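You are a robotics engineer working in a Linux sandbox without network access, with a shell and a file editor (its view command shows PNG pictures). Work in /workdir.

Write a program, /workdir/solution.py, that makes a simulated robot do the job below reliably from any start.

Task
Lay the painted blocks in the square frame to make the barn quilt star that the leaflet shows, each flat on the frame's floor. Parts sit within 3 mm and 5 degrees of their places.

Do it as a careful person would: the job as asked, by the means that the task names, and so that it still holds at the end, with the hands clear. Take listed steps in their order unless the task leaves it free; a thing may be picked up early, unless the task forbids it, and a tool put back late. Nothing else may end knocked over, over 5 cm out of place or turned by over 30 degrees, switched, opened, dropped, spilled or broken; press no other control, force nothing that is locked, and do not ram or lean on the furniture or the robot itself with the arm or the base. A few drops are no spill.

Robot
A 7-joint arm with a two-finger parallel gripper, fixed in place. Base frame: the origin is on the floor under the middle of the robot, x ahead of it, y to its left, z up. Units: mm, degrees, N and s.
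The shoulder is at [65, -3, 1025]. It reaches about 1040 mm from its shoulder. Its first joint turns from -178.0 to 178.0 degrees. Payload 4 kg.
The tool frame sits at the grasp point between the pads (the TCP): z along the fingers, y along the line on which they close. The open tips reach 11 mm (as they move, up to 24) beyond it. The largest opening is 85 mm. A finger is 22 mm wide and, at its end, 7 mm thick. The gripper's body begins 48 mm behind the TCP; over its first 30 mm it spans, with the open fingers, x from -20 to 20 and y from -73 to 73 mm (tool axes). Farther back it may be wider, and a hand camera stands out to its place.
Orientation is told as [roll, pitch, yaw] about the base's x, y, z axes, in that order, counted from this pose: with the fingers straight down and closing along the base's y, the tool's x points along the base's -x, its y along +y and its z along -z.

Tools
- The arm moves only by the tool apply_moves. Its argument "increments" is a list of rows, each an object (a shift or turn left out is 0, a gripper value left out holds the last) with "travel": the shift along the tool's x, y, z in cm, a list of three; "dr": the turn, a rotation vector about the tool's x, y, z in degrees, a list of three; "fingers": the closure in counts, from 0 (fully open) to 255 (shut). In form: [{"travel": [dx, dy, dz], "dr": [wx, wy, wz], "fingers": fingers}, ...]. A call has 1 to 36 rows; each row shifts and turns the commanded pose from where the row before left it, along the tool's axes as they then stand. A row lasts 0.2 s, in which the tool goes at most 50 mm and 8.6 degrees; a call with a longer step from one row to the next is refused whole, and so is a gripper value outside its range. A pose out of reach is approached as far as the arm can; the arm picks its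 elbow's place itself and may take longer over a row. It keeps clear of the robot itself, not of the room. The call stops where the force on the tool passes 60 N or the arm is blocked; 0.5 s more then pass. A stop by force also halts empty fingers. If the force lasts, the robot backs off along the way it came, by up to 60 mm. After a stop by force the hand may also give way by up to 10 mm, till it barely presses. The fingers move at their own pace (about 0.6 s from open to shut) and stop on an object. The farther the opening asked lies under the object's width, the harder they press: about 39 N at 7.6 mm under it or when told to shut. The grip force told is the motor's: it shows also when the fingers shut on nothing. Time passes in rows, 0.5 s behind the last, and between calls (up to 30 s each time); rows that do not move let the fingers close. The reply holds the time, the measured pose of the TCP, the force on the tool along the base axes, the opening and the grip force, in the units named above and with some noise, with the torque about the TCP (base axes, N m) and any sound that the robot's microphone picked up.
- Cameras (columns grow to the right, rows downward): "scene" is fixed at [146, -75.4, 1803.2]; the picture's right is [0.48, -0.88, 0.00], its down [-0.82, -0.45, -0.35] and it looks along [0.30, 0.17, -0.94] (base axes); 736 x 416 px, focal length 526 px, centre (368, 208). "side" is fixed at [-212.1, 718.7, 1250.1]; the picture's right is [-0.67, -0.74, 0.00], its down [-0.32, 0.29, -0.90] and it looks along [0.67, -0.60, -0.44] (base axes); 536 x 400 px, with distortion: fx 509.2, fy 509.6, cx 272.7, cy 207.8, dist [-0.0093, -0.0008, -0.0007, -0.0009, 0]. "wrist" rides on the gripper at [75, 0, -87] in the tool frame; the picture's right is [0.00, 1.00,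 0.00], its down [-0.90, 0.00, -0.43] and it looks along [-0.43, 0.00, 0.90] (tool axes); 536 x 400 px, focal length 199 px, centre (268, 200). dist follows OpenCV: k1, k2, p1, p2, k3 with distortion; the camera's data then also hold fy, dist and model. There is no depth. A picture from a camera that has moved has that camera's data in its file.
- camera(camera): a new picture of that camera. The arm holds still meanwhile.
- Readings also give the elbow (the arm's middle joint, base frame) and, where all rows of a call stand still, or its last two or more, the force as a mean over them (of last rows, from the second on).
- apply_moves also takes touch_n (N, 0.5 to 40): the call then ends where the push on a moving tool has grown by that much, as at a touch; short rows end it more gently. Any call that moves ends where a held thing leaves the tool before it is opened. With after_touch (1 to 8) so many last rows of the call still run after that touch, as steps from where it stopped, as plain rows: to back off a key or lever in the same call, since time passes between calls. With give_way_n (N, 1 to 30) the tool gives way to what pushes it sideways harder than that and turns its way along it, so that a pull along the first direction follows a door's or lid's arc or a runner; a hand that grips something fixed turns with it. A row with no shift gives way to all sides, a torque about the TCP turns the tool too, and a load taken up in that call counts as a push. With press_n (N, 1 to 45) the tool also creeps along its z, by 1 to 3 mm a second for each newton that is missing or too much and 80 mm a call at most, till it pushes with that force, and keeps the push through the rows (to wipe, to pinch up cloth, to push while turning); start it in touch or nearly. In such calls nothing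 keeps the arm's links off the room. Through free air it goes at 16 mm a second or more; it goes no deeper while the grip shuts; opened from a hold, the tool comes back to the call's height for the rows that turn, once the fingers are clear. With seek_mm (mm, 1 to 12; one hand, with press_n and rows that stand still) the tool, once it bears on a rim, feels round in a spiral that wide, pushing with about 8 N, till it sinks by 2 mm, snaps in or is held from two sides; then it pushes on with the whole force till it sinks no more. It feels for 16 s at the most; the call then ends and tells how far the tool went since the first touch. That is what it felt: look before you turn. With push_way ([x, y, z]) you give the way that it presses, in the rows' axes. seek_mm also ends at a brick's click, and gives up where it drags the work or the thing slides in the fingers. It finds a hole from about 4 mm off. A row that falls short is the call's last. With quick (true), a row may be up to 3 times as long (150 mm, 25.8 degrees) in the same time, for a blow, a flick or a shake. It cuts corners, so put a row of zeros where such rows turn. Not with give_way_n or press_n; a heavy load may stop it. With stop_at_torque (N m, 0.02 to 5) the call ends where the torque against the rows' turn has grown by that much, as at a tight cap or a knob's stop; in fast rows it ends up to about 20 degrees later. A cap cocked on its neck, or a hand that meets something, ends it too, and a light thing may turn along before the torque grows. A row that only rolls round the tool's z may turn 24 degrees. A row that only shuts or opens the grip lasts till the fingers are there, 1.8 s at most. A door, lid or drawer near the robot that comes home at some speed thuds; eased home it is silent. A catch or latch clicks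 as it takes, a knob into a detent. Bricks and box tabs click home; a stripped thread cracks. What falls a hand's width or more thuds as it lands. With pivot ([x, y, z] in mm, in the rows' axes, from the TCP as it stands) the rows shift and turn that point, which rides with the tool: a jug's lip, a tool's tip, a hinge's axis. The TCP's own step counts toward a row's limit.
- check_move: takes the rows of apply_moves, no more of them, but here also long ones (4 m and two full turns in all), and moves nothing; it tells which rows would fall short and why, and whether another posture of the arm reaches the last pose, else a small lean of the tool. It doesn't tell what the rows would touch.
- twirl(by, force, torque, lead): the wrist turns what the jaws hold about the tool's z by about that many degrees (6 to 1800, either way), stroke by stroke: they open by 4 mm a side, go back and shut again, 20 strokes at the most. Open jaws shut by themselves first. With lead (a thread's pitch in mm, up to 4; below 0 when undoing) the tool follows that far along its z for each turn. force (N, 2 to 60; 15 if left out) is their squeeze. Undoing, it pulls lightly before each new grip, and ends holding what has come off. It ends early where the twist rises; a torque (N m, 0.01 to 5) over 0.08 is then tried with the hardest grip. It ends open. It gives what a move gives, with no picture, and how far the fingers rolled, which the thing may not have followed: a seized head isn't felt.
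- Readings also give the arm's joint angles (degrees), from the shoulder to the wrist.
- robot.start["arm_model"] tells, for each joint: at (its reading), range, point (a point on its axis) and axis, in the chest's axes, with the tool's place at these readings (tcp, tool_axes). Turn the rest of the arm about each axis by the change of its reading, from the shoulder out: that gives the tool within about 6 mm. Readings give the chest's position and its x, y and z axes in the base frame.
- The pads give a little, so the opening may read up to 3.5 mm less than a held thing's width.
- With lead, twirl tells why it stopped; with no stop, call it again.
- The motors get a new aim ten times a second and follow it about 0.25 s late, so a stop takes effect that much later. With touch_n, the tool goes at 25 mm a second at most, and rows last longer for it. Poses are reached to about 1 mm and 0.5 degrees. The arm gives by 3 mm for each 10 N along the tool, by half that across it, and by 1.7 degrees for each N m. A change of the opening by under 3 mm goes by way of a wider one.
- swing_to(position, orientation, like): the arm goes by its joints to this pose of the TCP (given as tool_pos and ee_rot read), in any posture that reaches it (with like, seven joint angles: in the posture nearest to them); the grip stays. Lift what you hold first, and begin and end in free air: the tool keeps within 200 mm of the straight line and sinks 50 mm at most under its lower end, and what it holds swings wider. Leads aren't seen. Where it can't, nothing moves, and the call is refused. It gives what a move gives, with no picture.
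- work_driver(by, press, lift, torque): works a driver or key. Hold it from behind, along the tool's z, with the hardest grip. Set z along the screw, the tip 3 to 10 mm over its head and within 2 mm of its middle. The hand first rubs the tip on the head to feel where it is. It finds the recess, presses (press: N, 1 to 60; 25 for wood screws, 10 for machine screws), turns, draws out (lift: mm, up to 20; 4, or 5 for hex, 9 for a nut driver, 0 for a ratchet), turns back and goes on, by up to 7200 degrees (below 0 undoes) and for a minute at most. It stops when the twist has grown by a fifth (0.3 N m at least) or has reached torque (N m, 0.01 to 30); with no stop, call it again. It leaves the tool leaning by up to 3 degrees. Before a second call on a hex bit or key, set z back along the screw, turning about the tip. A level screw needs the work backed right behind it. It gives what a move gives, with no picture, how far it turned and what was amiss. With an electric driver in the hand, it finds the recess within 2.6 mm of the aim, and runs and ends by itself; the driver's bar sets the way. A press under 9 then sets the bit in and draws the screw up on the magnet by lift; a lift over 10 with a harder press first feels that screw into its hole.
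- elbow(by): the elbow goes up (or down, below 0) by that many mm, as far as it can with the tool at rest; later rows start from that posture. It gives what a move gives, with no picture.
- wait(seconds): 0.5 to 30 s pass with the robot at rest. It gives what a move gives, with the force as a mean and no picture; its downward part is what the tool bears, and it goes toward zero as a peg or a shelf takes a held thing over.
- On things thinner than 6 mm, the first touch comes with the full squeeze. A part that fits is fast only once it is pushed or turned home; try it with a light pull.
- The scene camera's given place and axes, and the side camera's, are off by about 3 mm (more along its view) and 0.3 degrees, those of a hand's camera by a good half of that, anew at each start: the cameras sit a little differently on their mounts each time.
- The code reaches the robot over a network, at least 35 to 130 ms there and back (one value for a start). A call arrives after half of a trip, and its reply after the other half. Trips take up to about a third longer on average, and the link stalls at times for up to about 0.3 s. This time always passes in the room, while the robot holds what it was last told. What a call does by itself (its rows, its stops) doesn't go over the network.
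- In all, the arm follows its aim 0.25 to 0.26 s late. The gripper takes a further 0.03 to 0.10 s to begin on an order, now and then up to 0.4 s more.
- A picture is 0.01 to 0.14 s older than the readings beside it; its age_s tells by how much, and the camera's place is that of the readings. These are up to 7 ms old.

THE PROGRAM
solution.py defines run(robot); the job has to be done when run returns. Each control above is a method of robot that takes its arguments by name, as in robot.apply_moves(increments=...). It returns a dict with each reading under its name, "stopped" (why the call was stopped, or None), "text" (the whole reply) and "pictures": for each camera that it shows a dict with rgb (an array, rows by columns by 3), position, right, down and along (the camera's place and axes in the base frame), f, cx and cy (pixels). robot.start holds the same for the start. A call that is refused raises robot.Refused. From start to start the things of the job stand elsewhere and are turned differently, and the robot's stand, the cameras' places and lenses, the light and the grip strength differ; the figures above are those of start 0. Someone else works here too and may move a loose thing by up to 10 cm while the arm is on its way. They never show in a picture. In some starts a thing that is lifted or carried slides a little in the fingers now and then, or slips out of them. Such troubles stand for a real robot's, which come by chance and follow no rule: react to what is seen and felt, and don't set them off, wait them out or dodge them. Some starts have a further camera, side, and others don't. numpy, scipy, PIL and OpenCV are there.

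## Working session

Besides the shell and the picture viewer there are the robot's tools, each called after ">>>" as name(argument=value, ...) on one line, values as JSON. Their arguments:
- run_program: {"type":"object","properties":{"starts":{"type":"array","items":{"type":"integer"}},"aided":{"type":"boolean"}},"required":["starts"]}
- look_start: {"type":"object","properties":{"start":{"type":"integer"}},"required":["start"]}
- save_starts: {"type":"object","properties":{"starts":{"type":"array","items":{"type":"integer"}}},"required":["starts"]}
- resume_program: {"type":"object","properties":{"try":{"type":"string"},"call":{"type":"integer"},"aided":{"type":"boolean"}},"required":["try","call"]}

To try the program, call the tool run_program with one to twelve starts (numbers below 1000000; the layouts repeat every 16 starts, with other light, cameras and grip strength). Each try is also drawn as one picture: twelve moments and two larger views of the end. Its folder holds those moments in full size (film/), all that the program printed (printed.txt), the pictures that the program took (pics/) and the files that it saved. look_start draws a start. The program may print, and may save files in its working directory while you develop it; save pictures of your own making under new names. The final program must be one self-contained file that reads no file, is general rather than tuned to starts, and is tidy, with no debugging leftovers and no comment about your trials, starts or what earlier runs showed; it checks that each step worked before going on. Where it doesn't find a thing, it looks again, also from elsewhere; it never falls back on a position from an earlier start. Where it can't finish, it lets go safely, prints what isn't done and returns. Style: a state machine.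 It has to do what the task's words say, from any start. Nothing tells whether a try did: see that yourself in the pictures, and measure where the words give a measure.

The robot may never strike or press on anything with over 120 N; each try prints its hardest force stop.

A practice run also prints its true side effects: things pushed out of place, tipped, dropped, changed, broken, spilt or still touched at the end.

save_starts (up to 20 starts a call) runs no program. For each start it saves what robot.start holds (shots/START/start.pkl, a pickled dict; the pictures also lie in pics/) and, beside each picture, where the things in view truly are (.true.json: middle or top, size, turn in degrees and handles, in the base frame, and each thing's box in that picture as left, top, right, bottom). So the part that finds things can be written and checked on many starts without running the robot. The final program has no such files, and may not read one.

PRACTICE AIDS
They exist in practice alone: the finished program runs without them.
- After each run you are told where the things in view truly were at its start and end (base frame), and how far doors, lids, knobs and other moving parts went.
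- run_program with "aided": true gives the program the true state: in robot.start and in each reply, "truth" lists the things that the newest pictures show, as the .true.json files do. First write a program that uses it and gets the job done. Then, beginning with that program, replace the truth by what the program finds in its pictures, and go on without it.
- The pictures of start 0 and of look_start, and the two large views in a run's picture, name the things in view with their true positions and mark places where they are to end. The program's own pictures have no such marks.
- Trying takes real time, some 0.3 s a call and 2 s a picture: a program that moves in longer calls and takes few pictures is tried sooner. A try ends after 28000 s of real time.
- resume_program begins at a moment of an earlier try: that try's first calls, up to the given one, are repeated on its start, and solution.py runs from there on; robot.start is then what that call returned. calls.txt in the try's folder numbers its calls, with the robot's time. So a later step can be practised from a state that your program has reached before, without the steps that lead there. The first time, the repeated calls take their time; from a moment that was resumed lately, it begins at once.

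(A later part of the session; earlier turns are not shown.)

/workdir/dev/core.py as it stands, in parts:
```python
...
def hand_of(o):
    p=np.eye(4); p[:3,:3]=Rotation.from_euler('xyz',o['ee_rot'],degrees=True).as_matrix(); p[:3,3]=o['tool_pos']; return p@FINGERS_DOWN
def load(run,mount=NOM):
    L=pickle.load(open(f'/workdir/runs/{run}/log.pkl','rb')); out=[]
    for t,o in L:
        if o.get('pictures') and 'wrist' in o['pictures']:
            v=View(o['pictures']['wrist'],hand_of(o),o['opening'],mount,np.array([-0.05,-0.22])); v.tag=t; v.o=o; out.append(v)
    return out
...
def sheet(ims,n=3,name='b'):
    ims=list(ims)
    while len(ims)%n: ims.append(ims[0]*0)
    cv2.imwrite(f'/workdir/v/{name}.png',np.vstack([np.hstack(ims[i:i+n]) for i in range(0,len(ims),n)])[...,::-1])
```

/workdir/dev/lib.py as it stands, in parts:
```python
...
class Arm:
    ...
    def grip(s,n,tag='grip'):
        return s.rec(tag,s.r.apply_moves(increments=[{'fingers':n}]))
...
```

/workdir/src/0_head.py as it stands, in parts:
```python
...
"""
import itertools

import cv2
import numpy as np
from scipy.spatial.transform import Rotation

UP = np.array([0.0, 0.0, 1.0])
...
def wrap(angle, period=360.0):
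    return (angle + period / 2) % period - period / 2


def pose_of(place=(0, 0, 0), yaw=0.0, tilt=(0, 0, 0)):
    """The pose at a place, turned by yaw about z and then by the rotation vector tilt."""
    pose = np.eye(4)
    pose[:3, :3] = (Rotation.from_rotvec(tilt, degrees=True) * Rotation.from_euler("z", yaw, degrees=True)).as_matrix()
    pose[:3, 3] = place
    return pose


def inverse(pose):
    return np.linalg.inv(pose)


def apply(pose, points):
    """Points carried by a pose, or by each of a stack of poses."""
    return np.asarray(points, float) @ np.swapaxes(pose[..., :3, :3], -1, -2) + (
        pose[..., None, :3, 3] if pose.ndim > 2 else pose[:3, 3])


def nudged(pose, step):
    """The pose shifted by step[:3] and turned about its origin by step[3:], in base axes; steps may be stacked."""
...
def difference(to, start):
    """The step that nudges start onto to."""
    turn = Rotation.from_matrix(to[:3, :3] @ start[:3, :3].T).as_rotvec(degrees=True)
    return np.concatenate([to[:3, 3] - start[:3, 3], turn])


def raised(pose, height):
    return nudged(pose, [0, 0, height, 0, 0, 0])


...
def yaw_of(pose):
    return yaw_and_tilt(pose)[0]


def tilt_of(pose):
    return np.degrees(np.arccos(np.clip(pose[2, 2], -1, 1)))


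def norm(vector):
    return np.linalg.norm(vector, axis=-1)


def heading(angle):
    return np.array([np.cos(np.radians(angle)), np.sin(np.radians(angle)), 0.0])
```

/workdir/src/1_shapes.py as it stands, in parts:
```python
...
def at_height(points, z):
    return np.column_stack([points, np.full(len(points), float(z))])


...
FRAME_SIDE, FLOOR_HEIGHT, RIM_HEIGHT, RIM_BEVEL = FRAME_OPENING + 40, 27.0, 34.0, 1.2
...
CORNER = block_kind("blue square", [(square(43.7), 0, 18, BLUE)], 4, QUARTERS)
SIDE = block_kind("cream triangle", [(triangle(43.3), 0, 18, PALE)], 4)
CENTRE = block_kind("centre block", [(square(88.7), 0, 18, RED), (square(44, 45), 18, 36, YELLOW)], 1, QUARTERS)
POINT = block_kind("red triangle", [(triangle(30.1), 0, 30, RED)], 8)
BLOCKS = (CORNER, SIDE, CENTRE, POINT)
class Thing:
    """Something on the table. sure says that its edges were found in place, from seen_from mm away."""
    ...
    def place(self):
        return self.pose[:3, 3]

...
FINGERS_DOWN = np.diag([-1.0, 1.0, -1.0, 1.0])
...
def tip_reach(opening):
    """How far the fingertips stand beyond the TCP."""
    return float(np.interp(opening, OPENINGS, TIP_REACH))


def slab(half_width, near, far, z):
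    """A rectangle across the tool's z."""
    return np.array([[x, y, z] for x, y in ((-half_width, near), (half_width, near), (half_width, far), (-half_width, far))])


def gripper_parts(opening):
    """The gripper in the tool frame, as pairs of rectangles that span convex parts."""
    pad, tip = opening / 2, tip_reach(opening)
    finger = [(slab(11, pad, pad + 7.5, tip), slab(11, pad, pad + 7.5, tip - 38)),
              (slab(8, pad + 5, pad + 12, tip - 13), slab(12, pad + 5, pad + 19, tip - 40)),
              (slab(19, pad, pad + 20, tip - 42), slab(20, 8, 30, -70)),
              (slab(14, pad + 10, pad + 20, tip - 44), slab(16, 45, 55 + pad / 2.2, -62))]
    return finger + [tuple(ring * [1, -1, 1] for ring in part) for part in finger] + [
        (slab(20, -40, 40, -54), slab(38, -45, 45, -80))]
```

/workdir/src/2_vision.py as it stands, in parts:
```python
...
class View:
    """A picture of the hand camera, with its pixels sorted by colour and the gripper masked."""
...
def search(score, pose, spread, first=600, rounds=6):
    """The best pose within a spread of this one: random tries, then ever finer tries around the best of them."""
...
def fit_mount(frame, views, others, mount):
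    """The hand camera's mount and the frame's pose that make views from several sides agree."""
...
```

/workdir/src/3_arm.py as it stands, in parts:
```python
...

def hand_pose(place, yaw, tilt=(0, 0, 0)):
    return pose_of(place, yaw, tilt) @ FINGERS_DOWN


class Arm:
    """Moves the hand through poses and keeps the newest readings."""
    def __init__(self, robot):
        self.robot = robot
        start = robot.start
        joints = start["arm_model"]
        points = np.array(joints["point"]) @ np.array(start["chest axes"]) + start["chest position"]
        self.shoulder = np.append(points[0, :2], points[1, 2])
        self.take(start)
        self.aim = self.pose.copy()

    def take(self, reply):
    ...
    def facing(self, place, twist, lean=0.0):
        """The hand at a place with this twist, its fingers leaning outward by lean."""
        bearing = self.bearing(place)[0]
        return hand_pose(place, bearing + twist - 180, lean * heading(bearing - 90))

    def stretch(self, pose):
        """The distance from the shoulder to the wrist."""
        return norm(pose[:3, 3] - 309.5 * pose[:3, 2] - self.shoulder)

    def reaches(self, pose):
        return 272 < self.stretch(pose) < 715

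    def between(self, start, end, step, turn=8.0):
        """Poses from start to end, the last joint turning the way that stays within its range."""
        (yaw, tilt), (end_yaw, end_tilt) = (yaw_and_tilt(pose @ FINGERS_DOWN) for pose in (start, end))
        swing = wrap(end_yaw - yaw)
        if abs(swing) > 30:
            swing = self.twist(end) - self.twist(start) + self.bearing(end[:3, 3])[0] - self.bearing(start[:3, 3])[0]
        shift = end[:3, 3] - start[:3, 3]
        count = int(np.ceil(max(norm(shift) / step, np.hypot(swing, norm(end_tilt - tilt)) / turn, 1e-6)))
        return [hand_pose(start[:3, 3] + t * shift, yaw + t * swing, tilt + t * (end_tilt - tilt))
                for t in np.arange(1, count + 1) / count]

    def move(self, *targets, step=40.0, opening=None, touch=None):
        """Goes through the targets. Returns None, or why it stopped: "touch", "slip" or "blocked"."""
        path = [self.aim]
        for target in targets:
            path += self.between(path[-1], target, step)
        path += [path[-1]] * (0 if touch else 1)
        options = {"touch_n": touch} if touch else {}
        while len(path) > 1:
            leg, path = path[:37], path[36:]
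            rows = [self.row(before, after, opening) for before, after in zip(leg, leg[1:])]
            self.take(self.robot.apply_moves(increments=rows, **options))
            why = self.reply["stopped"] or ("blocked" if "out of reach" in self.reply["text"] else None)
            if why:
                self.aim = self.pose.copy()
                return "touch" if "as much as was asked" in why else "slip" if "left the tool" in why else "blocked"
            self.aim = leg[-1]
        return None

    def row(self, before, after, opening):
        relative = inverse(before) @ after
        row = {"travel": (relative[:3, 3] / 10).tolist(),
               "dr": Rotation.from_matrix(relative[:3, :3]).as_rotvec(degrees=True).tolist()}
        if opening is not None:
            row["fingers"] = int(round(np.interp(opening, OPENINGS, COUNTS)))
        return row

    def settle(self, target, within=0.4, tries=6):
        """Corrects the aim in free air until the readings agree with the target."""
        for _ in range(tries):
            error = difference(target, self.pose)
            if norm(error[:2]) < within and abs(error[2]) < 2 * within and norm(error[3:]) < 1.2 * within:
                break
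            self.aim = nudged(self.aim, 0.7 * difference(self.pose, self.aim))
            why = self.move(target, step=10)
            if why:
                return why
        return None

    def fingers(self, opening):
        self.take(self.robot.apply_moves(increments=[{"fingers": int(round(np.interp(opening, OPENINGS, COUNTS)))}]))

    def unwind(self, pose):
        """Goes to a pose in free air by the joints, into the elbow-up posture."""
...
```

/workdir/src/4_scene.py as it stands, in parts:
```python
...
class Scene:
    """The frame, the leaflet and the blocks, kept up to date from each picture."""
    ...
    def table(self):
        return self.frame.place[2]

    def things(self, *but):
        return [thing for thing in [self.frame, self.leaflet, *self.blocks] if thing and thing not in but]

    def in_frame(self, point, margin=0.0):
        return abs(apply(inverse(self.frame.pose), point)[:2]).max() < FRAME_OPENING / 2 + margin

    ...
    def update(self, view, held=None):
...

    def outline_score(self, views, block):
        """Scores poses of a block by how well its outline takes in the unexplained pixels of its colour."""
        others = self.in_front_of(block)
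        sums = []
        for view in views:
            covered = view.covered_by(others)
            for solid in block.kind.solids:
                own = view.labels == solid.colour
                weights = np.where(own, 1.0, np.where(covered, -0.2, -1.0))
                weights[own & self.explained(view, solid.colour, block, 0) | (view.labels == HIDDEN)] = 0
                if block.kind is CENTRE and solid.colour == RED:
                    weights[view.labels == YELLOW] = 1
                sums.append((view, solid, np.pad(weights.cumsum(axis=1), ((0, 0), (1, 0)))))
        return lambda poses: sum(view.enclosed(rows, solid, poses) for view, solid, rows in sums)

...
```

```bash
cd /workdir; ls runs/010_start4/pics | wc -l; ls runs/010_start4/pics | head -12; head -8 runs/010_start4/calls.txt | cut -c1-200; grep -c camera runs/010_start4/calls.txt; du -sh runs; df -h . | tail -1
cat > src/5_plan.py <<'E'

# ---------------------------------------------------------------- grips, places and room for the hand

class Grip:
    """A pose of the hand in a block's frame, with the width between the pads and a cost for choosing it."""

    def __init__(self, kind, turn, spot, yaw, width, depth, lean, cost):
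        tips = hand_pose([*spot, kind.height - depth + 3 * abs(np.sin(np.radians(lean)))], yaw)
        self.hand = turn @ tips @ pose_of(tilt=(0, lean, 0)) @ pose_of((0, 0, -tip_reach(width)))
        self.width, self.lean, self.cost = width, lean, cost + abs(lean) / 4


def grips(kind, holds):
    """Every way to make the holds (spot, yaw, width, depth, cost): from either side, upright or leaning."""
    return sorted((Grip(kind, turn, spot, yaw + side, width, depth, lean, cost)
                   for spot, yaw, width, depth, cost in holds for turn in kind.turns[:2] for side in (0, 180)
                   for lean in range(-48, 49, 8)), key=lambda grip: grip.cost)


def leg_holds(height, cost):
    """One pad flat on a triangle's short side, the other on the opposite corner."""
    return [((side * (height / 2 - 3), -3), side * 45, height * np.sqrt(2), 9, cost) for side in (-1, 1)]


# The red triangles meet apex to apex, so the second of a pair is held by its two sharp corners. Where a
# neighbour meets one of those as well, the pads are set back until they only just cover the corners.
GRIPS = {
    CORNER: grips(CORNER, [((shift, 0), 0, 44, 8, abs(shift) / 3) for shift in (0, -10, 10)]),
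    SIDE: grips(SIDE, [((0, 0), 0, 43.3, 8, 0)] + leg_holds(43, 8)),
    CENTRE: grips(CENTRE, [((0, 0), 45, 44, 13, 0)]),
    POINT: grips(POINT, [((0, 0), 0, 30.4, 8, 0)] + leg_holds(30, 5)
                 + [((0, -3.7 - cover), 90, 58.5, 8, cost) for cover, cost in ((9, 2), (5, 3), (3, 5), (2.2, 7))]),
}


class Slot:
    """A block's place in the frame."""

    def __init__(self, kind, spot, yaw, quarter):
        self.kind, self.local = kind, pose_of(yaw=quarter) @ pose_of([*spot, FLOOR_HEIGHT], yaw)

    def error(self, frame, block):
        """The step that would take a block from this place to where it is."""
        steps = [difference(block.pose, frame.pose @ self.local @ turn) for turn in self.kind.turns]
        return min(steps, key=lambda step: norm(step[3:]))


def star():
    """The places in the leaflet's order, the red points going once round the star."""
    side = 2 * UNIT - GAP / 2 - SIDE.radius / np.sqrt(5)
    inward = (UNIT / np.sqrt(2) - GAP / np.sqrt(2) - POINT.radius / np.sqrt(5)) / np.sqrt(2)
    inward = UNIT / 2 - inward
    return ([Slot(CORNER, (1.5 * UNIT, 1.5 * UNIT), 0, quarter) for quarter in QUARTERS]
            + [Slot(SIDE, (side, 0), 90, quarter) for quarter in QUARTERS] + [Slot(CENTRE, (0, 0), 0, 0)]
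            + [Slot(POINT, spot, yaw, quarter) for quarter in QUARTERS
               for spot, yaw in (((UNIT + inward, UNIT - inward), 45), ((UNIT - inward, UNIT + inward), -135))])


@functools.lru_cache(maxsize=None)
def hand_shape(opening):
    """The faces of the hand's convex parts, where each part's faces begin, and the corners."""
    parts = [np.vstack(part) for part in gripper_parts(opening)]
    parts.append(np.vstack([slab(76, -50, 50, z) for z in (-70, -350)]) + [26, 0, 0])
    faces = [np.unique(ConvexHull(part).equations.round(5), axis=0) for part in parts]
    return np.vstack(faces), np.cumsum([0] + [len(part) for part in faces[:-1]]), np.vstack(parts)


class Obstacles:
    """The surfaces that the hand has to keep clear of."""

    PLENTY = 8.0

    def __init__(self, scene, *but):
        self.table = scene.table
        self.leaflet = apply(scene.leaflet.pose, LEAFLET.surface)
        self.points = np.vstack([apply(thing.pose, thing.kind.surface) for thing in scene.things(scene.leaflet, *but)])

    def gap(self, points, hand, opening):
        faces, starts, _ = hand_shape(round(opening))
        local = apply(inverse(hand), points)
        local = local[(abs(local[:, :2]) < 135).all(axis=1) & (local[:, 2] < 55)]
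        return np.maximum.reduceat(local @ faces[:, :3].T + faces[:, 3], starts, axis=1).min() if len(local) else np.inf

    def from_leaflet(self, hand, opening):
        return self.gap(self.leaflet, hand, opening) - 14

    def room(self, hand, opening):
        """The gap between the hand at this pose and the nearest thing, up to PLENTY."""
        lowest = apply(hand, hand_shape(round(opening))[2])[:, 2].min()
        high = self.points[self.points[:, 2] > lowest - self.PLENTY]
        return min(self.PLENTY, 1.5 * (lowest - self.table), self.gap(high, hand, opening), self.from_leaflet(hand, opening))

    def top_near(self, place, radius):
        return self.points[norm(self.points[:, :2] - place[:2]) < radius, 2].max(initial=self.table)


def gaps_around(scene, block, poses):
    """For each pose of a block in the frame, its gaps to the walls and to each neighbour."""
    solid = block.kind.solids[0]
    corners = apply(poses, solid.corners)
    gaps = list(FRAME_OPENING / 2 - abs(apply(inverse(scene.frame.pose) @ poses, solid.corners)[..., :2]).max(axis=1).T)
    for other in scene.blocks:
        if other is not block and norm(other.place - poses[0, :3, 3]) < other.kind.radius + block.kind.radius:
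            body = other.kind.solids[0]
            theirs = apply(inverse(poses), apply(other.pose, body.corners))
            ours = apply(inverse(other.pose), corners.reshape(-1, 3)).reshape(corners.shape)
            gaps.append(np.maximum((ours @ body.normals[2:].T - body.offsets[2:]).min(axis=1).max(axis=1),
                                   (theirs @ solid.normals[2:].T - solid.offsets[2:]).min(axis=1).max(axis=1)))
    return np.array(gaps)


def best_seat(scene, block, nominal):
    """The pose close to the nominal one that keeps the most room to the walls and to the neighbours as they lie."""
    def score(poses):
        tight = np.maximum(GAP - gaps_around(scene, block, poses), 0)
        away = ((apply(poses, block.kind.corners) - apply(nominal, block.kind.corners)) ** 2).sum(axis=-1).mean(axis=-1)
        return -(tight ** 2).sum(axis=0) - 0.3 * away

    return search(score, nominal, [1.2, 1.2, 0, 0, 0, 1.5], 150, 4)[0]

E
python - <<'E'
s=open('/workdir/src/0_head.py').read()
s=s.replace("import itertools\n","import functools\n").replace("from scipy.spatial.transform","from scipy.spatial import ConvexHull\nfrom scipy.spatial.transform")
open('/workdir/src/0_head.py','w').write(s)
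s=open('/workdir/src/3_arm.py').read()
s=s.replace("if abs(swing) > 30:","if abs(swing) > 5:")
open('/workdir/src/3_arm.py','w').write(s)
s=open('/workdir/src/5_plan.py').read()
a=s.index("    side = 2 * UNIT"); b=s.index("    return ([Slot(CORNER")
s=s[:a]+"""    side = 2 * UNIT - (GAP + SIDE.corners[:, 0].max()) / 2
    inward = UNIT / 2 - (GAP + POINT.corners[:, 0].max()) / np.sqrt(8)
"""+s[b:]
open('/workdir/src/5_plan.py','w').write(s)
E
cat > dev/u6.py <<'E'
from core import *
S=star(); s=Scene(); s.frame=Thing(FRAME,np.eye(4)); s.leaflet=Thing(LEAFLET,pose_of([400,0,0]))
for sl in S:
    b=Thing(sl.kind,sl.local); o=Obstacles(s); t=time.time()
    R=[(round(g.cost),round(o.room(sl.local@g.hand,g.width+4),1)) for g in GRIPS[sl.kind] if g.lean==0]
    print(sl.kind.name,sl.local[:2,3],np.sort(gaps_around(s,b,sl.local[None])[:,0])[:5],' '.join('%d:%.1f'%r for r in R[::2]),'%.3f'%(time.time()-t)); s.blocks.append(b)
E
cd dev; python u6.py
```

```text
128
000_scene.json
000_scene.png
000_side.json
000_side.png
000_wrist.json
000_wrist.png
005_wrist.json
005_wrist.png
007_wrist.json
007_wrist.png
010_wrist.json
010_wrist.png
1 1.2 s apply_moves
2 9.5 s swing_to
3 10.7 s apply_moves
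4 10.8 s camera
5 13.0 s apply_moves
6 13.1 s camera
7 15.3 s apply_moves
8 15.4 s camera
61
387M	runs
/dev/vda        252G  1.8G   80G   3% /
blue square [67.5 67.5] [1.25 1.25] 0:3.6 0:3.6 3:3.6 3:3.6 3:3.6 3:3.6 0.016
blue square [-67.5  67.5] [1.25 1.25] 0:3.6 0:3.6 3:3.6 3:3.6 3:3.6 3:3.6 0.013
blue square [-67.5 -67.5] [1.25 1.25] 0:3.6 0:3.6 3:3.6 3:3.6 3:3.6 3:3.6 0.014
blue square [ 67.5 -67.5] [1.25 1.25] 0:3.6 0:3.6 3:3.6 3:3.6 3:3.6 3:3.6 0.016
cream triangle [67.75  0.  ] [ 1.2   2.35  2.35 47.3 ] 0:3.5 8:-2.2 8:-2.2 0.018
cream triangle [ 0.   67.75] [ 1.2   2.35  2.35 47.3  65.2 ] 0:3.5 8:-2.2 8:-2.2 0.012
cream triangle [-67.75   0.  ] [ 1.2   2.35  2.35 47.3  65.2 ] 0:3.5 8:-2.2 8:-2.2 0.012
cream triangle [ -0.   -67.75] [ 1.2   2.35  2.35 47.3  65.2 ] 0:3.5 8:-2.2 8:-2.2 0.013
centre block [0. 0.] [ 1.75  1.75  1.75  1.75 46.25] 0:8.0 0:8.0 0.008
red triangle [56.43 33.57] [ 1.38  1.44  1.44  2.24 33.72] 0:4.3 2:-0.1 3:-0.1 5:3.5 5:3.5 5:-0.1 7:-0.1 0.046
red triangle [33.57 56.43] [1.38 1.44 1.44 1.58 2.24] 0:-2.9 2:-0.1 3:-0.1 5:-3.6 5:-3.6 5:-0.1 7:-0.1 0.036
red triangle [-33.57  56.43] [1.38 1.44 1.44 2.24 2.32] 0:4.3 2:-3.4 3:-1.4 5:-3.2 5:3.5 5:-0.3 7:-0.1 0.036
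red triangle [-56.43  33.57] [1.38 1.44 1.44 1.58 2.24] 0:-2.9 2:-0.1 3:-0.1 5:-3.6 5:-3.6 5:-0.1 7:-0.1 0.032
red triangle [-56.43 -33.57] [1.38 1.44 1.44 2.24 2.32] 0:4.3 2:-3.4 3:-1.4 5:-3.2 5:3.5 5:-0.3 7:-0.1 0.024
red triangle [-33.57 -56.43] [1.38 1.44 1.44 1.58 2.24] 0:-2.9 2:-0.1 3:-0.1 5:-3.6 5:-3.6 5:-0.1 7:-0.1 0.023
red triangle [ 33.57 -56.43] [1.38 1.44 1.44 2.24 2.32] 0:4.3 2:-3.4 3:-1.4 5:-3.2 5:3.5 5:-0.3 7:-0.1 0.033
red triangle [ 56.43 -33.57] [1.38 1.44 1.44 1.58 2.24] 0:-2.9 2:-3.4 3:-1.4 5:-3.6 5:-3.6 5:-0.3 7:-0.1 0.046
```

```bash
cd /workdir; cat > dev/u7.py <<'E'
from core import *
ims=[]
for k in range(16):
    s=pickle.load(open(f'/workdir/shots/{k}/start.pkl','rb'))
    if 'side' not in s['pictures']: continue
    p=s['pictures']['side']; H=hand_of(s); A=np.array([p['right'],p['down'],p['along']]); C=np.array(p['position'])
    ray=H[:3,3]-C; d=norm(ray); al=abs(ray@H[:3,0])/d
    pr=lambda P:((P-C)@A.T)[...,:2]/((P-C)@A.T)[...,2:]*p['f']+[p['cx'],p['cy']]
    u=pr(H[:3,3]).astype(int); print(k,round(d),round(al,2),u)
    if 30<u[1]<370 and 50<u[0]<480:
        im=(255*(p['rgb'][u[1]-30:u[1]+20,u[0]-50:u[0]+50]/255.)**0.6).astype(np.uint8); im=cv2.resize(im,None,fx=8,fy=8,interpolation=cv2.INTER_CUBIC)
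        for part in gripper_parts(85)[:2]+gripper_parts(85)[4:6]:
            q=(pr(apply(H,np.vstack(part)))-u+[50,30])*8
            cv2.polylines(im,[cv2.convexHull(q.astype(np.int32))],True,(0,255,255),1)
        ims.append((al,im))
sheet([i for a,i in sorted(ims,key=lambda x:-x[0])[:4]],2)
E
cd dev; python u7.py
```

```text
0 614 0.77 [219 147]
1 1192 0.39 [197  50]
2 1069 0.6 [174 104]
3 1379 0.09 [253 173]
4 844 0.38 [270  74]
5 1256 0.5 [361 111]
6 1125 0.49 [346 161]
7 871 0.75 [365 113]
8 1049 0.56 [103  64]
9 1072 0.3 [131  72]
10 1165 0.94 [438  96]
11 1138 0.45 [172  49]
12 1501 0.35 [241 124]
13 1461 0.43 [129  92]
14 1017 0.67 [315  75]
15 734 0.96 [274  82]
```

View /workdir/v/b.png

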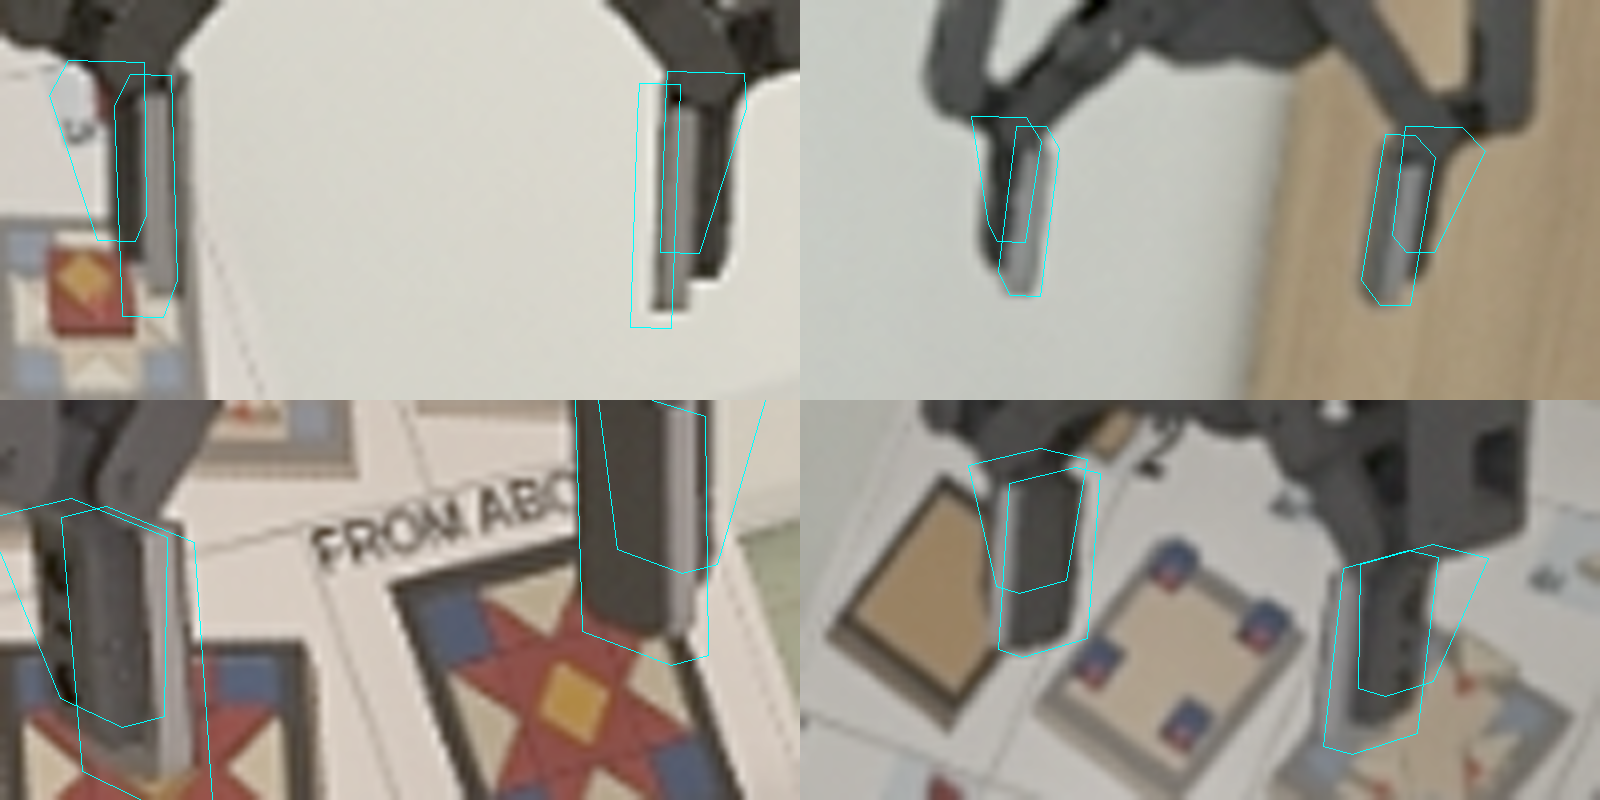

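```bash
cd /workdir; python - <<'E'
s=open('src/1_shapes.py').read()
s=s.replace("(slab(8, pad + 5, pad + 12, tip - 13), slab(12, pad + 5, pad + 19, tip - 40))","(slab(7.5, pad + 5, pad + 14, tip - 6), slab(7.5, pad + 5, pad + 14, tip - 42))")
s=s.replace("pad + 7.5","pad + 7")
open('src/1_shapes.py','w').write(s)
s=open('src/5_plan.py').read()
a=s.index("class Grip:"); b=s.index("class Slot:")
s=s[:a]+'''class Grip:
    """A pose of the hand in a block's frame, with the width between the pads and a cost for choosing it.

    drop is how far above the floor the block has to be let go."""

    def __init__(self, kind, turn, lean, spot, yaw, width, depth, cost, drop=0.0):
        tips = hand_pose([*spot, kind.height - depth + 3 * abs(np.sin(np.radians(lean)))], yaw)
        self.hand = turn @ tips @ pose_of(tilt=(0, lean, 0)) @ pose_of((0, 0, -tip_reach(width)))
        self.width, self.lean, self.drop, self.cost = width, lean, drop, cost + abs(lean) / 2


def grips(kind, holds):
    """Every way to make the holds (spot, yaw, width, depth, cost): from either side, upright or leaning."""
    return sorted((Grip(kind, turn, lean, spot, yaw + side, *rest) for spot, yaw, *rest in holds for turn in kind.turns[:2]
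                   for side in (0, 180) for lean in range(-48, 49, 8) if lean == 0 or len(rest) == 3),
                  key=lambda grip: grip.cost)


def leg_holds(height, cost):
    """One pad flat on a triangle's short side, the other on the opposite corner."""
    return [((side * (height / 2 - 3), -3), side * 45, height * np.sqrt(2), 9, cost) for side in (-1, 1)]


# The red triangles meet apex to apex, so the second of a pair is held by its two sharp corners. The last has
# neighbours at both; it is held by its very top, lowered well into its gap and let go the rest of the way.
GRIPS = {
    CORNER: grips(CORNER, [((shift, 0), 0, 44, 8, abs(shift) / 3) for shift in (0, -10, 10)]),
    SIDE: grips(SIDE, [((0, 0), 0, 43.3, 8, 0)] + leg_holds(43, 12)),
    CENTRE: grips(CENTRE, [((0, 0), 45, 44, 13, 0)]),
    POINT: grips(POINT, [((0, 0), 0, 30.4, 8, 0), ((0, -16.5), 90, 58.5, 9, 3), ((0, -9), 90, 58.5, 9, 5),
                         ((0, 0), 0, 30.4, 5, 40, 6.0)] + leg_holds(30, 12)),
}


'''+s[b:]
open('src/5_plan.py','w').write(s)

s=open('src/3_arm.py').read()
s=s.replace('''def hand_pose(''','''class Slipped(Exception):
    """The held block has left the fingers."""


class Blocked(Exception):
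    """The arm could not go where it was sent."""


def hand_pose(''',1)
a=s.index("    def move("); b=s.index("    def row(")
s=s[:a]+'''    def move(self, *targets, step=40.0, opening=None, touch=None):
        """Goes through the targets. With touch (N) it stops at a contact, and returns whether there was one."""
        path = [self.aim]
        for target in targets:
            path += self.between(path[-1], target, step)
        path += [path[-1]] * (0 if touch else 1)
        options = {"touch_n": touch} if touch else {}
        while len(path) > 1:
            leg, path = path[:37], path[36:]
            rows = [self.row(before, after, opening) for before, after in zip(leg, leg[1:])]
            self.take(self.robot.apply_moves(increments=rows, **options))
            why = self.reply["stopped"] or ("out of reach" if "out of reach" in self.reply["text"] else "")
            self.aim = self.pose.copy() if why else leg[-1]
            if "left the tool" in why or self.opening < self.held_width - 8:
                raise Slipped
            if "as much as was asked" in why:
                return True
            if why:
                raise Blocked(why)
        return False

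'''+s[b:]
s=s.replace('''            why = self.move(target, step=10)
            if why:
                return why
        return None
''','''            self.move(target, step=10)
''')
s=s.replace("        self.take(start)\n","        self.held_width = 0.0\n        self.take(start)\n")
open('src/3_arm.py','w').write(s)
E
cat > src/6_job.py <<'E'

# ---------------------------------------------------------------- the job

class GiveUp(Exception):
    """The job cannot be finished."""


class Job:
    """The state machine: each state is a method that returns the next state."""

    TWIST_LIMIT = 165
    TOUCH = 2.5
    RETRIES = [(0, 0), (0, 0), (0.7, 0), (-0.7, 0), (0, 0.7), (0, -0.7), (0.9, 0.9), (-0.9, -0.9), (0.9, -0.9), (-0.9, 0.9)]

    def __init__(self, robot):
        self.robot, self.arm, self.scene = robot, Arm(robot), Scene()
        picture = robot.start["pictures"]["wrist"]
        camera = pose_of(picture["position"])
        camera[:3, :3] = Rotation.from_matrix(np.transpose([picture[axis] for axis in ("right", "down", "along")])).as_matrix()
        self.mount = inverse(self.arm.pose) @ camera
        self.table_tint = np.array([-0.05, -0.22])
        self.slots = star()
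        self.slot = self.block = self.grip = self.in_hand = self.view = None
        self.direct, self.opening = True, 85.0
        self.tries = collections.Counter()

    def run(self):
        state = self.begin
        while state:
            try:
                try:
                    self.count("step", 900)
                    state = state()
                except Slipped:
                    state = self.recover_from_slip
                except (Blocked, self.robot.Refused):
                    self.count("stop of the arm", 15)
                    state = self.back_off
            except GiveUp as reason:
                state = self.give_up(reason)

    def count(self, what, limit):
        self.tries[what] += 1
        if self.tries[what] > limit:
            raise GiveUp(f"too many tries: {what}")

    # ---- looking and travelling

    def picture(self):
        picture = self.robot.camera(camera="wrist")["pictures"]["wrist"]
        self.view = View(picture, self.arm.pose, self.arm.opening, self.mount, self.table_tint)
        self.table_tint = self.view.table_tint
        return self.view

    def look(self):
        """Takes a picture and brings the scene, and the held block's place in the hand, up to date."""
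        view = self.picture()
        held = self.block if self.in_hand is not None else None
        if held:
            held.pose = self.arm.pose @ self.in_hand
            self.scene.follow_held(view, held)
            self.in_hand = inverse(self.arm.pose) @ held.pose
        self.scene.update(view, held)

    def obstacles(self):
        return Obstacles(self.scene, self.block if self.in_hand is not None else None)

    def lift_needed(self, hand, obstacles, opening):
        """How much higher the hand has to be for it, and what it holds, to pass over everything here."""
        corners = apply(hand, hand_shape(round(opening))[2])
        radius = 65
        if self.in_hand is not None:
            corners = np.vstack([corners, apply(hand @ self.in_hand, self.block.kind.corners)])
            radius = max(radius, self.block.kind.radius + 35)
        top = max(obstacles.top_near(hand[:3, 3], radius), self.scene.table + CENTRE.height)
        return top + 10 - corners[:, 2].min()

    def hover(self, hand):
        return raised(hand, max(0.0, self.lift_needed(hand, self.obstacles(), 40)))

    def travel(self, end, opening=None):
        """Goes to a pose, over the things on the table and round the leaflet and the robot's own stand."""
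        arm, obstacles = self.arm, self.obstacles()
        straight = [arm.aim] + arm.between(arm.aim, end, 30)
        aside = np.cross(UP, end[:3, 3] - arm.aim[:3, 3])
        aside /= max(norm(aside), 1.0)
        routes = []
        for bend in (0, -60, 60, -120, 120, -180, 180, -260, 260):
            bends = bend * np.sin(np.linspace(0, np.pi, len(straight)))
            route = [nudged(pose, [*(aside * size), 0, 0, 0]) for pose, size in zip(straight, bends)]
            margin = min(min(obstacles.from_leaflet(self.hover_over(pose, obstacles), 85) - 10,
                             (arm.stretch(pose) - 265) / 2, (725 - arm.stretch(pose)) / 2,
                             (arm.bearing(pose[:3, 3])[1] - 230) / 2) for pose in route[1:-1] or route)
            routes.append((margin, route))
            if margin > 0:
                break
        route = max(routes, key=lambda item: item[0])[1]
        heights = np.array([pose[2, 3] + max(0.0, self.lift_needed(pose, obstacles, 40)) for pose in route])
        arm.move(*[raised(pose, height - pose[2, 3]) for pose, height in zip(route, heights)], end, opening=opening)

    def hover_over(self, hand, obstacles):
        return raised(hand, max(0.0, self.lift_needed(hand, obstacles, 40)))

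    def reach_cost(self, hand):
        """What speaks against working at a pose; infinite where the arm cannot."""
        arm = self.arm
        twist = abs(arm.twist(hand))
        if not (arm.reaches(hand) and arm.reaches(raised(hand, 45))) or twist > self.TWIST_LIMIT - tilt_of(hand @ FINGERS_DOWN):
            return np.inf
        return twist / 100 + max(0.0, twist - 130) / 8

    def looking_at(self, point, height, twist):
        """A pose within reach from which the camera, at this height over a point, has it in full view."""
        bearing, distance = self.arm.bearing(point)
        obstacles = Obstacles(self.scene)
        for short in range(0, 400, 20):
            lean = np.degrees(np.arctan2(short, height))
            hand = self.arm.facing(self.arm.shoulder * [1, 1, 0] + (max(distance, 330) - short) * heading(bearing)
                                   + (point[2] + height - 88) * UP, twist, min(lean, 35))
            hand = hand @ pose_of((-75 + 0.25 * height, 0, 0))
            if self.arm.reaches(hand) and obstacles.from_leaflet(hand, 85) > 5:
                return hand
        return self.overview(bearing)

    def overview(self, bearing, lean=12.0, distance=450.0):
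        """A pose high over the table."""
        return self.arm.facing(self.arm.shoulder + distance * heading(bearing) + 85 * UP, 0, lean)

    # ---- getting ready

    def begin(self):
        arm = self.arm
        arm.move(raised(arm.aim, max(0.0, arm.shoulder[2] + 105 - arm.aim[2, 3])), opening=85)
        arm.unwind(raised(self.overview(25, 0, 400), 20))
        return self.find_frame

    def find_frame(self):
        scene = self.scene
        for distance, lean in ((450, 12), (380, 0), (500, 22)):
            for bearing in (25, 0, 50, -30, 80, -60, -90, 110):
                self.arm.move(self.overview(bearing, lean, distance))
                scene.find_frame(self.picture())
                if scene.frame:
                    return self.find_leaflet
        raise GiveUp("the frame was not found")

    def find_leaflet(self):
        scene = self.scene
        bearing = self.arm.bearing(scene.frame.place)[0]
        for aside, lean, distance in ((0, 20, 470), (-15, 25, 500), (15, 25, 500), (0, 10, 400), (-35, 25, 450), (35, 25, 450)):
            self.arm.move(self.overview(bearing + aside, lean, distance))
            scene.find_leaflet(self.picture())
            if scene.leaflet:
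                scene.update(self.view)
                return self.feel_floor
        raise GiveUp("the leaflet was not found")

    def feel_floor(self):
        """Touches the frame's floor, so that all heights are known against the fingertips."""
        self.count("feeling for the frame's floor", 6)
        arm, scene = self.arm, self.scene
        self.travel(self.looking_at(scene.frame.place, 260, 0), opening=0)
        self.look()
        floor = arm.facing(scene.frame.place + (FLOOR_HEIGHT + tip_reach(0)) * UP, 0)
        self.travel(raised(floor, 22))
        touched = arm.move(raised(floor, -14), step=1.5, touch=self.TOUCH)
        tips = arm.pose[:3, 3] - tip_reach(0) * UP
        arm.move(raised(floor, 90))
        self.look()
        if not (touched and scene.frame.sure and scene.in_frame(tips, -20)):
            return self.feel_floor
        scene.blocks, rise = [], tips[2] - FLOOR_HEIGHT - scene.table
        for thing in scene.things():
            thing.pose = raised(thing.pose, rise)
        return self.calibrate

    def calibrate(self):
        """Finds how the camera sits on the hand, from views of the frame from all sides."""
        self.count("calibrating the camera", 5)
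        views = []
        for twist, height in ((130, 215), (45, 175), (-45, 250), (-130, 175)):
            self.travel(self.looking_at(self.scene.frame.place + RIM_HEIGHT * UP, height, twist), opening=85)
            views.append(self.picture())
        mount, pose, support = fit_mount(self.scene.frame, views, [self.scene.leaflet], self.mount)
        if support < 0.55:
            self.travel(self.overview(self.arm.bearing(pose[:3, 3])[0]))
            self.look()
            return self.calibrate
        self.mount, self.scene.frame.pose, self.scene.blocks = mount, pose, []
        for view in views:
            self.scene.update(view)
        return self.survey

    def missing(self):
        return [kind for kind in BLOCKS if sum(block.kind is kind for block in self.scene.blocks) < kind.count]

    def survey(self):
        """Looks over the table until every block is known, from other places each time round."""
        self.count("searching the table", 12)
        scene = self.scene
        bearing = self.arm.bearing(scene.frame.place)[0]
        turn = (0, 9, -9)[(self.tries["searching the table"] - 1) % 3]
        for number, (aside, lean, distance) in enumerate(((-28, 18, 470), (0, 5, 420), (28, 18, 470), (24, 30, 600), (50, 0, 430),
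                                                          (-24, 30, 600), (-50, 0, 430), (0, 0, 310))):
            self.travel(self.overview(bearing + aside + turn, lean, distance), opening=85)
            self.look()
            if not self.missing() and (number >= 2 or self.tries["searching the table"] > 1):
                break
        return self.choose

    # ---- choosing what to move

    def occupant(self, slot, shift=2.3, turn=3.8):
        """The block that lies in a slot."""
        for block in self.scene.blocks:
            if block.kind is slot.kind:
                error = slot.error(self.scene.frame, block)
                if norm(error[:2]) < shift and abs(error[2]) < 2 and norm(error[3:]) < turn:
                    return block
        return None

    def choose(self):
        scene = self.scene
        laid = [self.occupant(slot) for slot in self.slots]
        if all(laid):
            return self.inspect
        self.slot = self.slots[laid.index(None)]
        loose = [block for block in scene.blocks if block not in laid]
        strays = [block for block in loose if scene.in_frame(block.middle, 25)]
        wanted = strays or [block for block in loose if block.kind is self.slot.kind]
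        if not wanted:
            return self.survey
        wanted.sort(key=lambda block: norm(block.place - scene.frame.place) + 300 * (not block.sure))
        for direct in (True, False):
            for block in wanted:
                self.block = block
                if not block.sure:
                    return self.examine
                if self.plan(direct):
                    return self.approach
        raise GiveUp(f"no way to take hold of a {wanted[0].kind.name}")

    def seat(self, grip, obstacles):
        """The cheapest way to lay the block in its slot with a grip: its cost and the block's pose."""
        options = [(np.inf, None)]
        for turn in self.slot.kind.turns:
            pose = self.scene.frame.pose @ self.slot.local @ turn
            hand = raised(pose @ grip.hand, grip.drop)
            cost = self.reach_cost(hand)
            if cost < np.inf:
                room = obstacles.room(hand, grip.width + 4)
                options += [(cost + 3 * max(0.0, 2.5 - room), pose)] * int(room > 0.7)
        return min(options, key=lambda option: option[0])

    def plan(self, direct):
        """Chooses a grip on the block: one that also lays it in its slot, or one that only lifts it."""
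        block = self.block
        if direct and block.kind is not self.slot.kind:
            return False
        obstacles = Obstacles(self.scene, block)
        best = (np.inf,)
        for grip in GRIPS[block.kind]:
            hand = block.pose @ grip.hand
            if grip.cost > best[0] or direct and (abs(grip.lean) > 16 or grip.drop and not self.slot.tight) or grip.drop and not direct:
                continue
            cost = grip.cost + self.reach_cost(hand) + min(norm(difference(hand, self.arm.aim)[3:]) / 30, 1)
            if cost > best[0]:
                continue
            room, opening = max((obstacles.room(hand, grip.width + spare) - (12 - spare) / 4, grip.width + spare)
                                for spare in (5, 12))
            cost += 2 * max(0.0, 5 - room) + (0 if room > -0.7 else np.inf)
            if direct and cost < best[0]:
                cost += self.seat(grip, obstacles)[0]
            if cost < best[0]:
                best = (cost, grip, opening)
        if best[0] < np.inf:
            self.direct, self.grip, self.opening = direct, *best[1:]
        return best[0] < np.inf

    def examine(self):
        """Looks at a block from three sides to learn how it lies."""
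        self.count("examining a block", 40)
        block, views = self.block, []
        for twist in (-100, 0, 100):
            self.travel(self.looking_at(block.middle, 170, twist), opening=85)
            views.append(self.picture())
        if not self.scene.examine(block, views):
            self.scene.blocks.remove(block)
        self.scene.update(views[-1])
        return self.choose

    # ---- picking a block up

    def still_there(self):
        return self.block in self.scene.blocks and self.block.sure

    def approach(self):
        """Hovers over the block and makes sure of it and of the grip."""
        self.count("going for a block", 150)
        self.travel(self.hover(self.block.pose @ self.grip.hand), self.opening)
        self.look()
        if not self.still_there():
            return self.look_around
        if not self.plan(self.direct):
            return self.choose
        error = difference(self.block.pose @ self.grip.hand, self.arm.aim)
        return self.grasp if norm(error[:2]) < 15 and norm(error[3:]) < 20 else self.approach

    def look_around(self):
        """Looks from higher up at the place where a block was expected."""
        for twist in (0, 110, -110):
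            if self.missing():
                self.travel(self.looking_at(self.block.middle, 290, twist), opening=85)
                self.look()
        return self.choose

    def grasp(self):
        arm, block, grip = self.arm, self.block, self.grip
        hand = block.pose @ grip.hand
        above = self.hover(hand)
        arm.move(above, raised(hand, min(above[2, 3] - hand[2, 3], 30)), opening=self.opening)
        arm.settle(arm.aim, 1.0, 3)
        touched = arm.move(hand, step=5, touch=4)
        if not touched:
            self.look()
        if touched or not self.still_there() or norm(difference(block.pose @ grip.hand, hand)) > 4:
            arm.move(above, step=10)
            self.look()
            return self.choose if self.still_there() else self.look_around
        arm.settle(block.pose @ grip.hand, 0.5, 4)
        arm.fingers(0)
        if abs(arm.opening - grip.width) > 3:
            arm.fingers(self.opening)
            arm.move(above, step=10)
            block.sure = False
            return self.choose
        self.in_hand, arm.held_width = inverse(arm.pose) @ block.pose, grip.width
        self.look()
        arm.move(raised(arm.aim, 20), step=7)
        return self.carry if self.direct else self.put_aside

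    # ---- laying it down

    def holding(self, pose):
        """The pose of the hand that has the held block at this pose."""
        return pose @ inverse(self.in_hand)

    def carry(self):
        """Brings the block over its slot, wherever the frame now stands."""
        self.count("carrying a block to the frame", 90)
        _, seat = self.seat(self.grip, self.obstacles())
        if seat is None:
            return self.put_aside
        self.travel(self.hover(self.holding(seat)))
        self.look()
        _, seat = self.seat(self.grip, self.obstacles())
        if seat is None or norm(difference(self.hover(self.holding(seat)), self.arm.aim)) > 10:
            return self.carry
        return self.insert

    def insert(self):
        """Lowers the block into its gap, lifting and trying again where it lands on an edge."""
        arm, scene, block = self.arm, self.scene, self.block
        for offset in self.RETRIES:
            nominal = self.seat(self.grip, self.obstacles())[1]
            if nominal is None or norm(nominal[:2, 3] - block.place[:2]) > 12:
                return self.carry
            clear = self.obstacles().top_near(nominal[:3, 3], block.kind.radius + 6) - nominal[2, 3]
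            clear = min(clear, block.kind.height)
            seat = nudged(best_seat(scene, block, nominal), [*offset, 0, 0, 0, 0])
            arm.move(self.holding(raised(seat, clear + 3.5)), step=8)
            self.look()
            nominal = self.seat(self.grip, self.obstacles())[1]
            if nominal is None or norm(difference(nominal, seat)) > 5:
                return self.carry
            seat = nudged(best_seat(scene, block, nominal), [*offset, 0, 0, 0, 0])
            if self.lower(seat, clear):
                return self.release
            arm.move(raised(arm.aim, seat[2, 3] + clear + 4 - (arm.pose @ self.in_hand)[2, 3]), step=4)
            self.look()
        return self.put_aside

    def lower(self, seat, clear):
        """Takes the held block down to its seat, correcting the aim above each edge. Returns whether it got there."""
        arm, drop = self.arm, self.grip.drop
        arm.settle(self.holding(raised(seat, clear + 2.5)), 0.35)
        for height in [edge + 2 for edge in (CORNER.height, RIM_HEIGHT - FLOOR_HEIGHT, drop) if drop <= edge < clear - 1]:
            if arm.move(self.holding(raised(seat, height)), step=2.5, touch=self.TOUCH):
                return (arm.pose @ self.in_hand)[2, 3] - seat[2, 3] < drop + 4
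            arm.settle(self.holding(raised(seat, height)), 0.35 if height > 5 else 0.6, 4)
        arm.move(self.holding(raised(seat, drop or -4)), step=1.2, touch=self.TOUCH)
        return True

    def release(self):
        arm, block = self.arm, self.block
        block.pose = arm.pose @ self.in_hand
        level = self.scene.table + FLOOR_HEIGHT * self.scene.in_frame(block.place)
        block.pose = pose_of([*block.place[:2], level], yaw_of(block.pose))
        self.in_hand, arm.held_width = None, 0.0
        arm.fingers(self.grip.width + 4.5)
        arm.move(raised(arm.aim, 15), step=3)
        arm.move(raised(arm.aim, 35))
        return self.check

    def check(self):
        """Looks at the block that was just put down."""
        self.look()
        scene, block = self.scene, self.block
        if block in scene.blocks:
            fit = Fit(block, [self.view], scene.things(block), [1.5, 1.5, 0, 0, 0, 2])
            block.pose, block.sure = fit.pose, fit.support > 0.55
            if not block.sure:
                return self.examine
        return self.choose

    def put_aside(self):
        """Sets the held block down on a free part of the table, where any grip can be had on it."""
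        self.count("setting a block aside", 30)
        arm, scene, block = self.arm, self.scene, self.block
        obstacles = self.obstacles()
        for spot in scene.free_spots(block, arm):
            start = yaw_of(arm.pose @ self.in_hand)
            poses = [pose_of([*spot, scene.table], start + turn) for turn in range(0, 360, 20)]
            costs = [self.reach_cost(self.holding(pose)) + 3 * (8 - obstacles.room(self.holding(pose), self.grip.width + 6))
                     + abs(wrap(20 * k)) / 90 for k, pose in enumerate(poses)]
            if min(costs) < np.inf:
                break
        else:
            raise GiveUp("no free place on the table")
        pose = poses[int(np.argmin(costs))]
        self.travel(self.hover(self.holding(pose)))
        self.look()
        arm.move(self.holding(raised(pose, 38)))
        arm.move(self.holding(raised(pose, -5)), step=3, touch=self.TOUCH)
        if (arm.pose @ self.in_hand)[2, 3] > scene.table + 8:
            return self.put_aside
        return self.release

    # ---- troubles and the end

    def recover_from_slip(self):
        self.count("block slipped from the fingers", 25)
        arm, scene, block = self.arm, self.scene, self.block
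        block.pose = pose_of([*(arm.pose @ self.in_hand)[:2, 3], scene.table])
        self.in_hand, arm.held_width = None, 0.0
        scene.blocks.remove(block)
        arm.move(raised(arm.aim, 50), step=10)
        arm.fingers(85)
        self.look()
        return self.look_around

    def back_off(self):
        arm = self.arm
        arm.move(raised(arm.aim, 60), step=15)
        if self.in_hand is not None:
            return self.put_aside
        self.travel(self.overview(arm.bearing(arm.pose[:3, 3])[0], 0, 400))
        arm.unwind(arm.aim)
        return self.survey

    def inspect(self):
        """Checks the finished star from three sides."""
        self.count("checking the star", 6)
        for twist in (-100, 0, 100):
            self.travel(self.looking_at(self.scene.frame.place + RIM_HEIGHT * UP, 200, twist), opening=85)
            self.look()
        return self.finish if all(self.occupant(slot) for slot in self.slots) else self.choose

    def finish(self):
        self.travel(self.overview(self.arm.bearing(self.scene.frame.place)[0], 0, 380))
        print("The star is laid.")

    def give_up(self, reason):
        print(f"Not finished ({reason}).")


def run(robot):
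    Job(robot).run()
E
python - <<'E'
s=open('/workdir/src/0_head.py').read()
s=s.replace("import functools\n","import collections\nimport functools\n")
open('/workdir/src/0_head.py','w').write(s)
s=open('/workdir/src/5_plan.py').read()
s=s.replace("@ pose_of([*spot, FLOOR_HEIGHT], yaw)\n","@ pose_of([*spot, FLOOR_HEIGHT], yaw)\n        self.tight = True\n")
open('/workdir/src/5_plan.py','w').write(s)
s=open('/workdir/src/4_scene.py').read()
s=s.replace('''    def outline_score(''','''    def follow_held(self, view, block):
        """Refines the pose of the block in the fingers, where it may have slid or turned."""
        others = self.things(block)
        fit = Fit(block, [view], others, [1.5, 1.5, 0.3, 0.3, 0.3, 2])
        free = Fit(block, [view], others, [3, 3, 3, 5, 5, 5], (5, 3, 2, 1.5))
        if max(fit.support, free.support) < 0.6:
            pose, _ = search(self.outline_score([view], block), block.pose, [10, 10, 8, 15, 15, 10], 1500, 8)
            free = max(free, Fit(Thing(block.kind, pose), [view], others, [2, 2, 2, 4, 4, 4]), key=lambda fit: fit.support)
        fit = free if free.support > fit.support + 0.12 else fit
        if fit.support > 0.45:
            block.pose = fit.pose

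    def free_spots(self, block, arm):
        """Places on the table with room for a block and the open fingers, the best first."""
        inland = cv2.distanceTransform(self.tabletop.astype(np.uint8), cv2.DIST_L2, 3) * 10
        spots = at_height(self.spots[inland > 25], self.table + 5)
        room = np.min([thing.distance(spots) for thing in self.things(block)] + [inland[inland > 25] + 10], axis=0)
        reach = arm.bearing(spots)[1]
        value = 6 * np.minimum(room, block.kind.radius + 35) - 0.2 * norm(spots - block.place) - 3 * np.maximum(abs(reach - 480) - 140, 0)
        return spots[np.argsort(-value)[:40], :2]

    def outline_score(''')
open('/workdir/src/4_scene.py','w').write(s)
E
cat > dev/debug.py <<'E'


# ======== development trace (not part of the final program)
import pickle, time, traceback
class Tap:
    def __init__(s,robot): s.r=robot; s.start=robot.start; s.Refused=robot.Refused; s.n=0; s.truth=robot.start.get('truth'); s.log=[]; s.job=None; s.out=open('trace.txt','w')
    def P(s,*x): print(s.n,*x,file=s.out,flush=True)
    def __getattr__(s,name):
        f=getattr(s.r,name)
        def g(**k):
            s.n+=1; o=f(**k)
            if o.get('truth'): s.truth=o['truth']
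            if o.get('stopped'): s.P('   stop',o['stopped'][:90],o.get('tool_pos'),o.get('contact_force'))
            if name!='camera':
                if 'out of reach' in o['text']: s.P('   REACH',o['text'][o['text'].index('out of reach'):][:200],o['joint angles'])
                for l in o['text'].split('\n'):
                    if 'sound' in l or 'heard' in l: s.P('   ',l[:100])
            s.log.append(dict(n=s.n,call=name,**{k:o.get(k) for k in('clock','tool_pos','ee_rot','opening','joint angles','stopped','contact_force','truth')}))
            return o
        return g
def fmt(v): return '['+' '.join('%.1f'%x for x in np.ravel(v))+']'
def dump(t): return t and (t.kind.name,t.pose.copy(),t.sure,t.seen_from)
def run(robot):
    tap=Tap(robot); job=Job(tap); looks=[]; t0=time.time()
    def traced(name):
        f=getattr(job,name)
        def g(*a,**k):
            b=job.block; tap.P(name,'t%.0f'%job.arm.reply['clock'],*([b.kind.name[:4],fmt([*b.place,yaw_of(b.pose),tilt_of(b.pose)])] if b and name in('approach','examine','release','look_around','put_aside') else []),
              *(['slot',job.slots.index(job.slot),'direct' if job.direct else 'ASIDE','w%.0f lean %d cost %.0f open %.0f'%(job.grip.width,job.grip.lean,job.grip.cost,job.opening)] if name=='grasp' else []),
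              *([fmt(job.arm.joints)] if name in('grasp','insert') else []))
            r=f(*a,**k)
            if name=='calibrate': tap.P('   mount',fmt(job.mount[:3,3]),'frame',fmt([*job.scene.frame.place,yaw_of(job.scene.frame.pose)]))
            if name=='check' and job.direct: tap.P('   PLACED',job.slots.index(job.slot),fmt(job.slot.error(job.scene.frame,job.block)),job.block.sure,job.scene.frame.sure)
            if name=='inspect':
                for sl in job.slots:
                    o=job.occupant(sl,8,15); tap.P('   final',sl.kind.name[:4],o and fmt(sl.error(job.scene.frame,o)[[0,1,5]]))
            return r
        setattr(job,name,g)
    for name in ('begin find_frame find_leaflet feel_floor calibrate survey examine approach look_around grasp carry insert release check put_aside recover_from_slip back_off inspect finish drag topple press nudge free_block').split():
        if hasattr(job,name): traced(name)
    pic=job.picture
    def picture():
        v=pic(); s=job.scene
        looks.append(dict(n=tap.n,hand=v.hand,opening=job.arm.opening,mount=job.mount,tint=job.table_tint,things=[dump(t) for t in [s.frame,s.leaflet,*s.blocks]],in_hand=job.in_hand,block=s.blocks.index(job.block) if job.block in s.blocks else None,truth=tap.truth))
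        return v
    job.picture=picture
    lk=job.look
    def look():
        s=job.scene; f0=s.frame.pose.copy(); h0=job.in_hand; b0=list(s.blocks); lk()
        d=difference(s.frame.pose,f0)
        if norm(d)>1.5: tap.P('   frame moved',fmt(d[[0,1,5]]))
        if h0 is not None:
            d=difference(job.in_hand,h0)
            if norm(d)>1.2: tap.P('   in hand',fmt(d))
        for b in b0:
            if b not in s.blocks: tap.P('   lost',b.kind.name[:4],fmt(b.place))
        if job.tries['searching the table'] and job.block:
            for b in s.blocks:
                if b not in b0: tap.P('   new',b.kind.name[:4],fmt(b.place),b.sure)
    job.look=look
    try: job.run()
    except Exception: tap.P(traceback.format_exc()); print('CRASH',traceback.format_exc()[-300:])
    tap.P('end',dict(job.tries),'real %.0f'%(time.time()-t0)); pickle.dump(dict(looks=looks,log=tap.log),open('dev.pkl','wb'))
E
cat > build.sh <<'E'
#!/bin/bash
cd /workdir; cat src/[0-9]*.py > solution.py; [ "$1" = final ] || cat dev/debug.py >> solution.py; python -c "import ast;ast.parse(open('solution.py').read())"; wc -l solution.py
E
chmod +x build.sh; ./build.sh; python -m pyflakes solution.py 2>&1 | head
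```

```text
1542 solution.py
python3.13: No module named pyflakes
```

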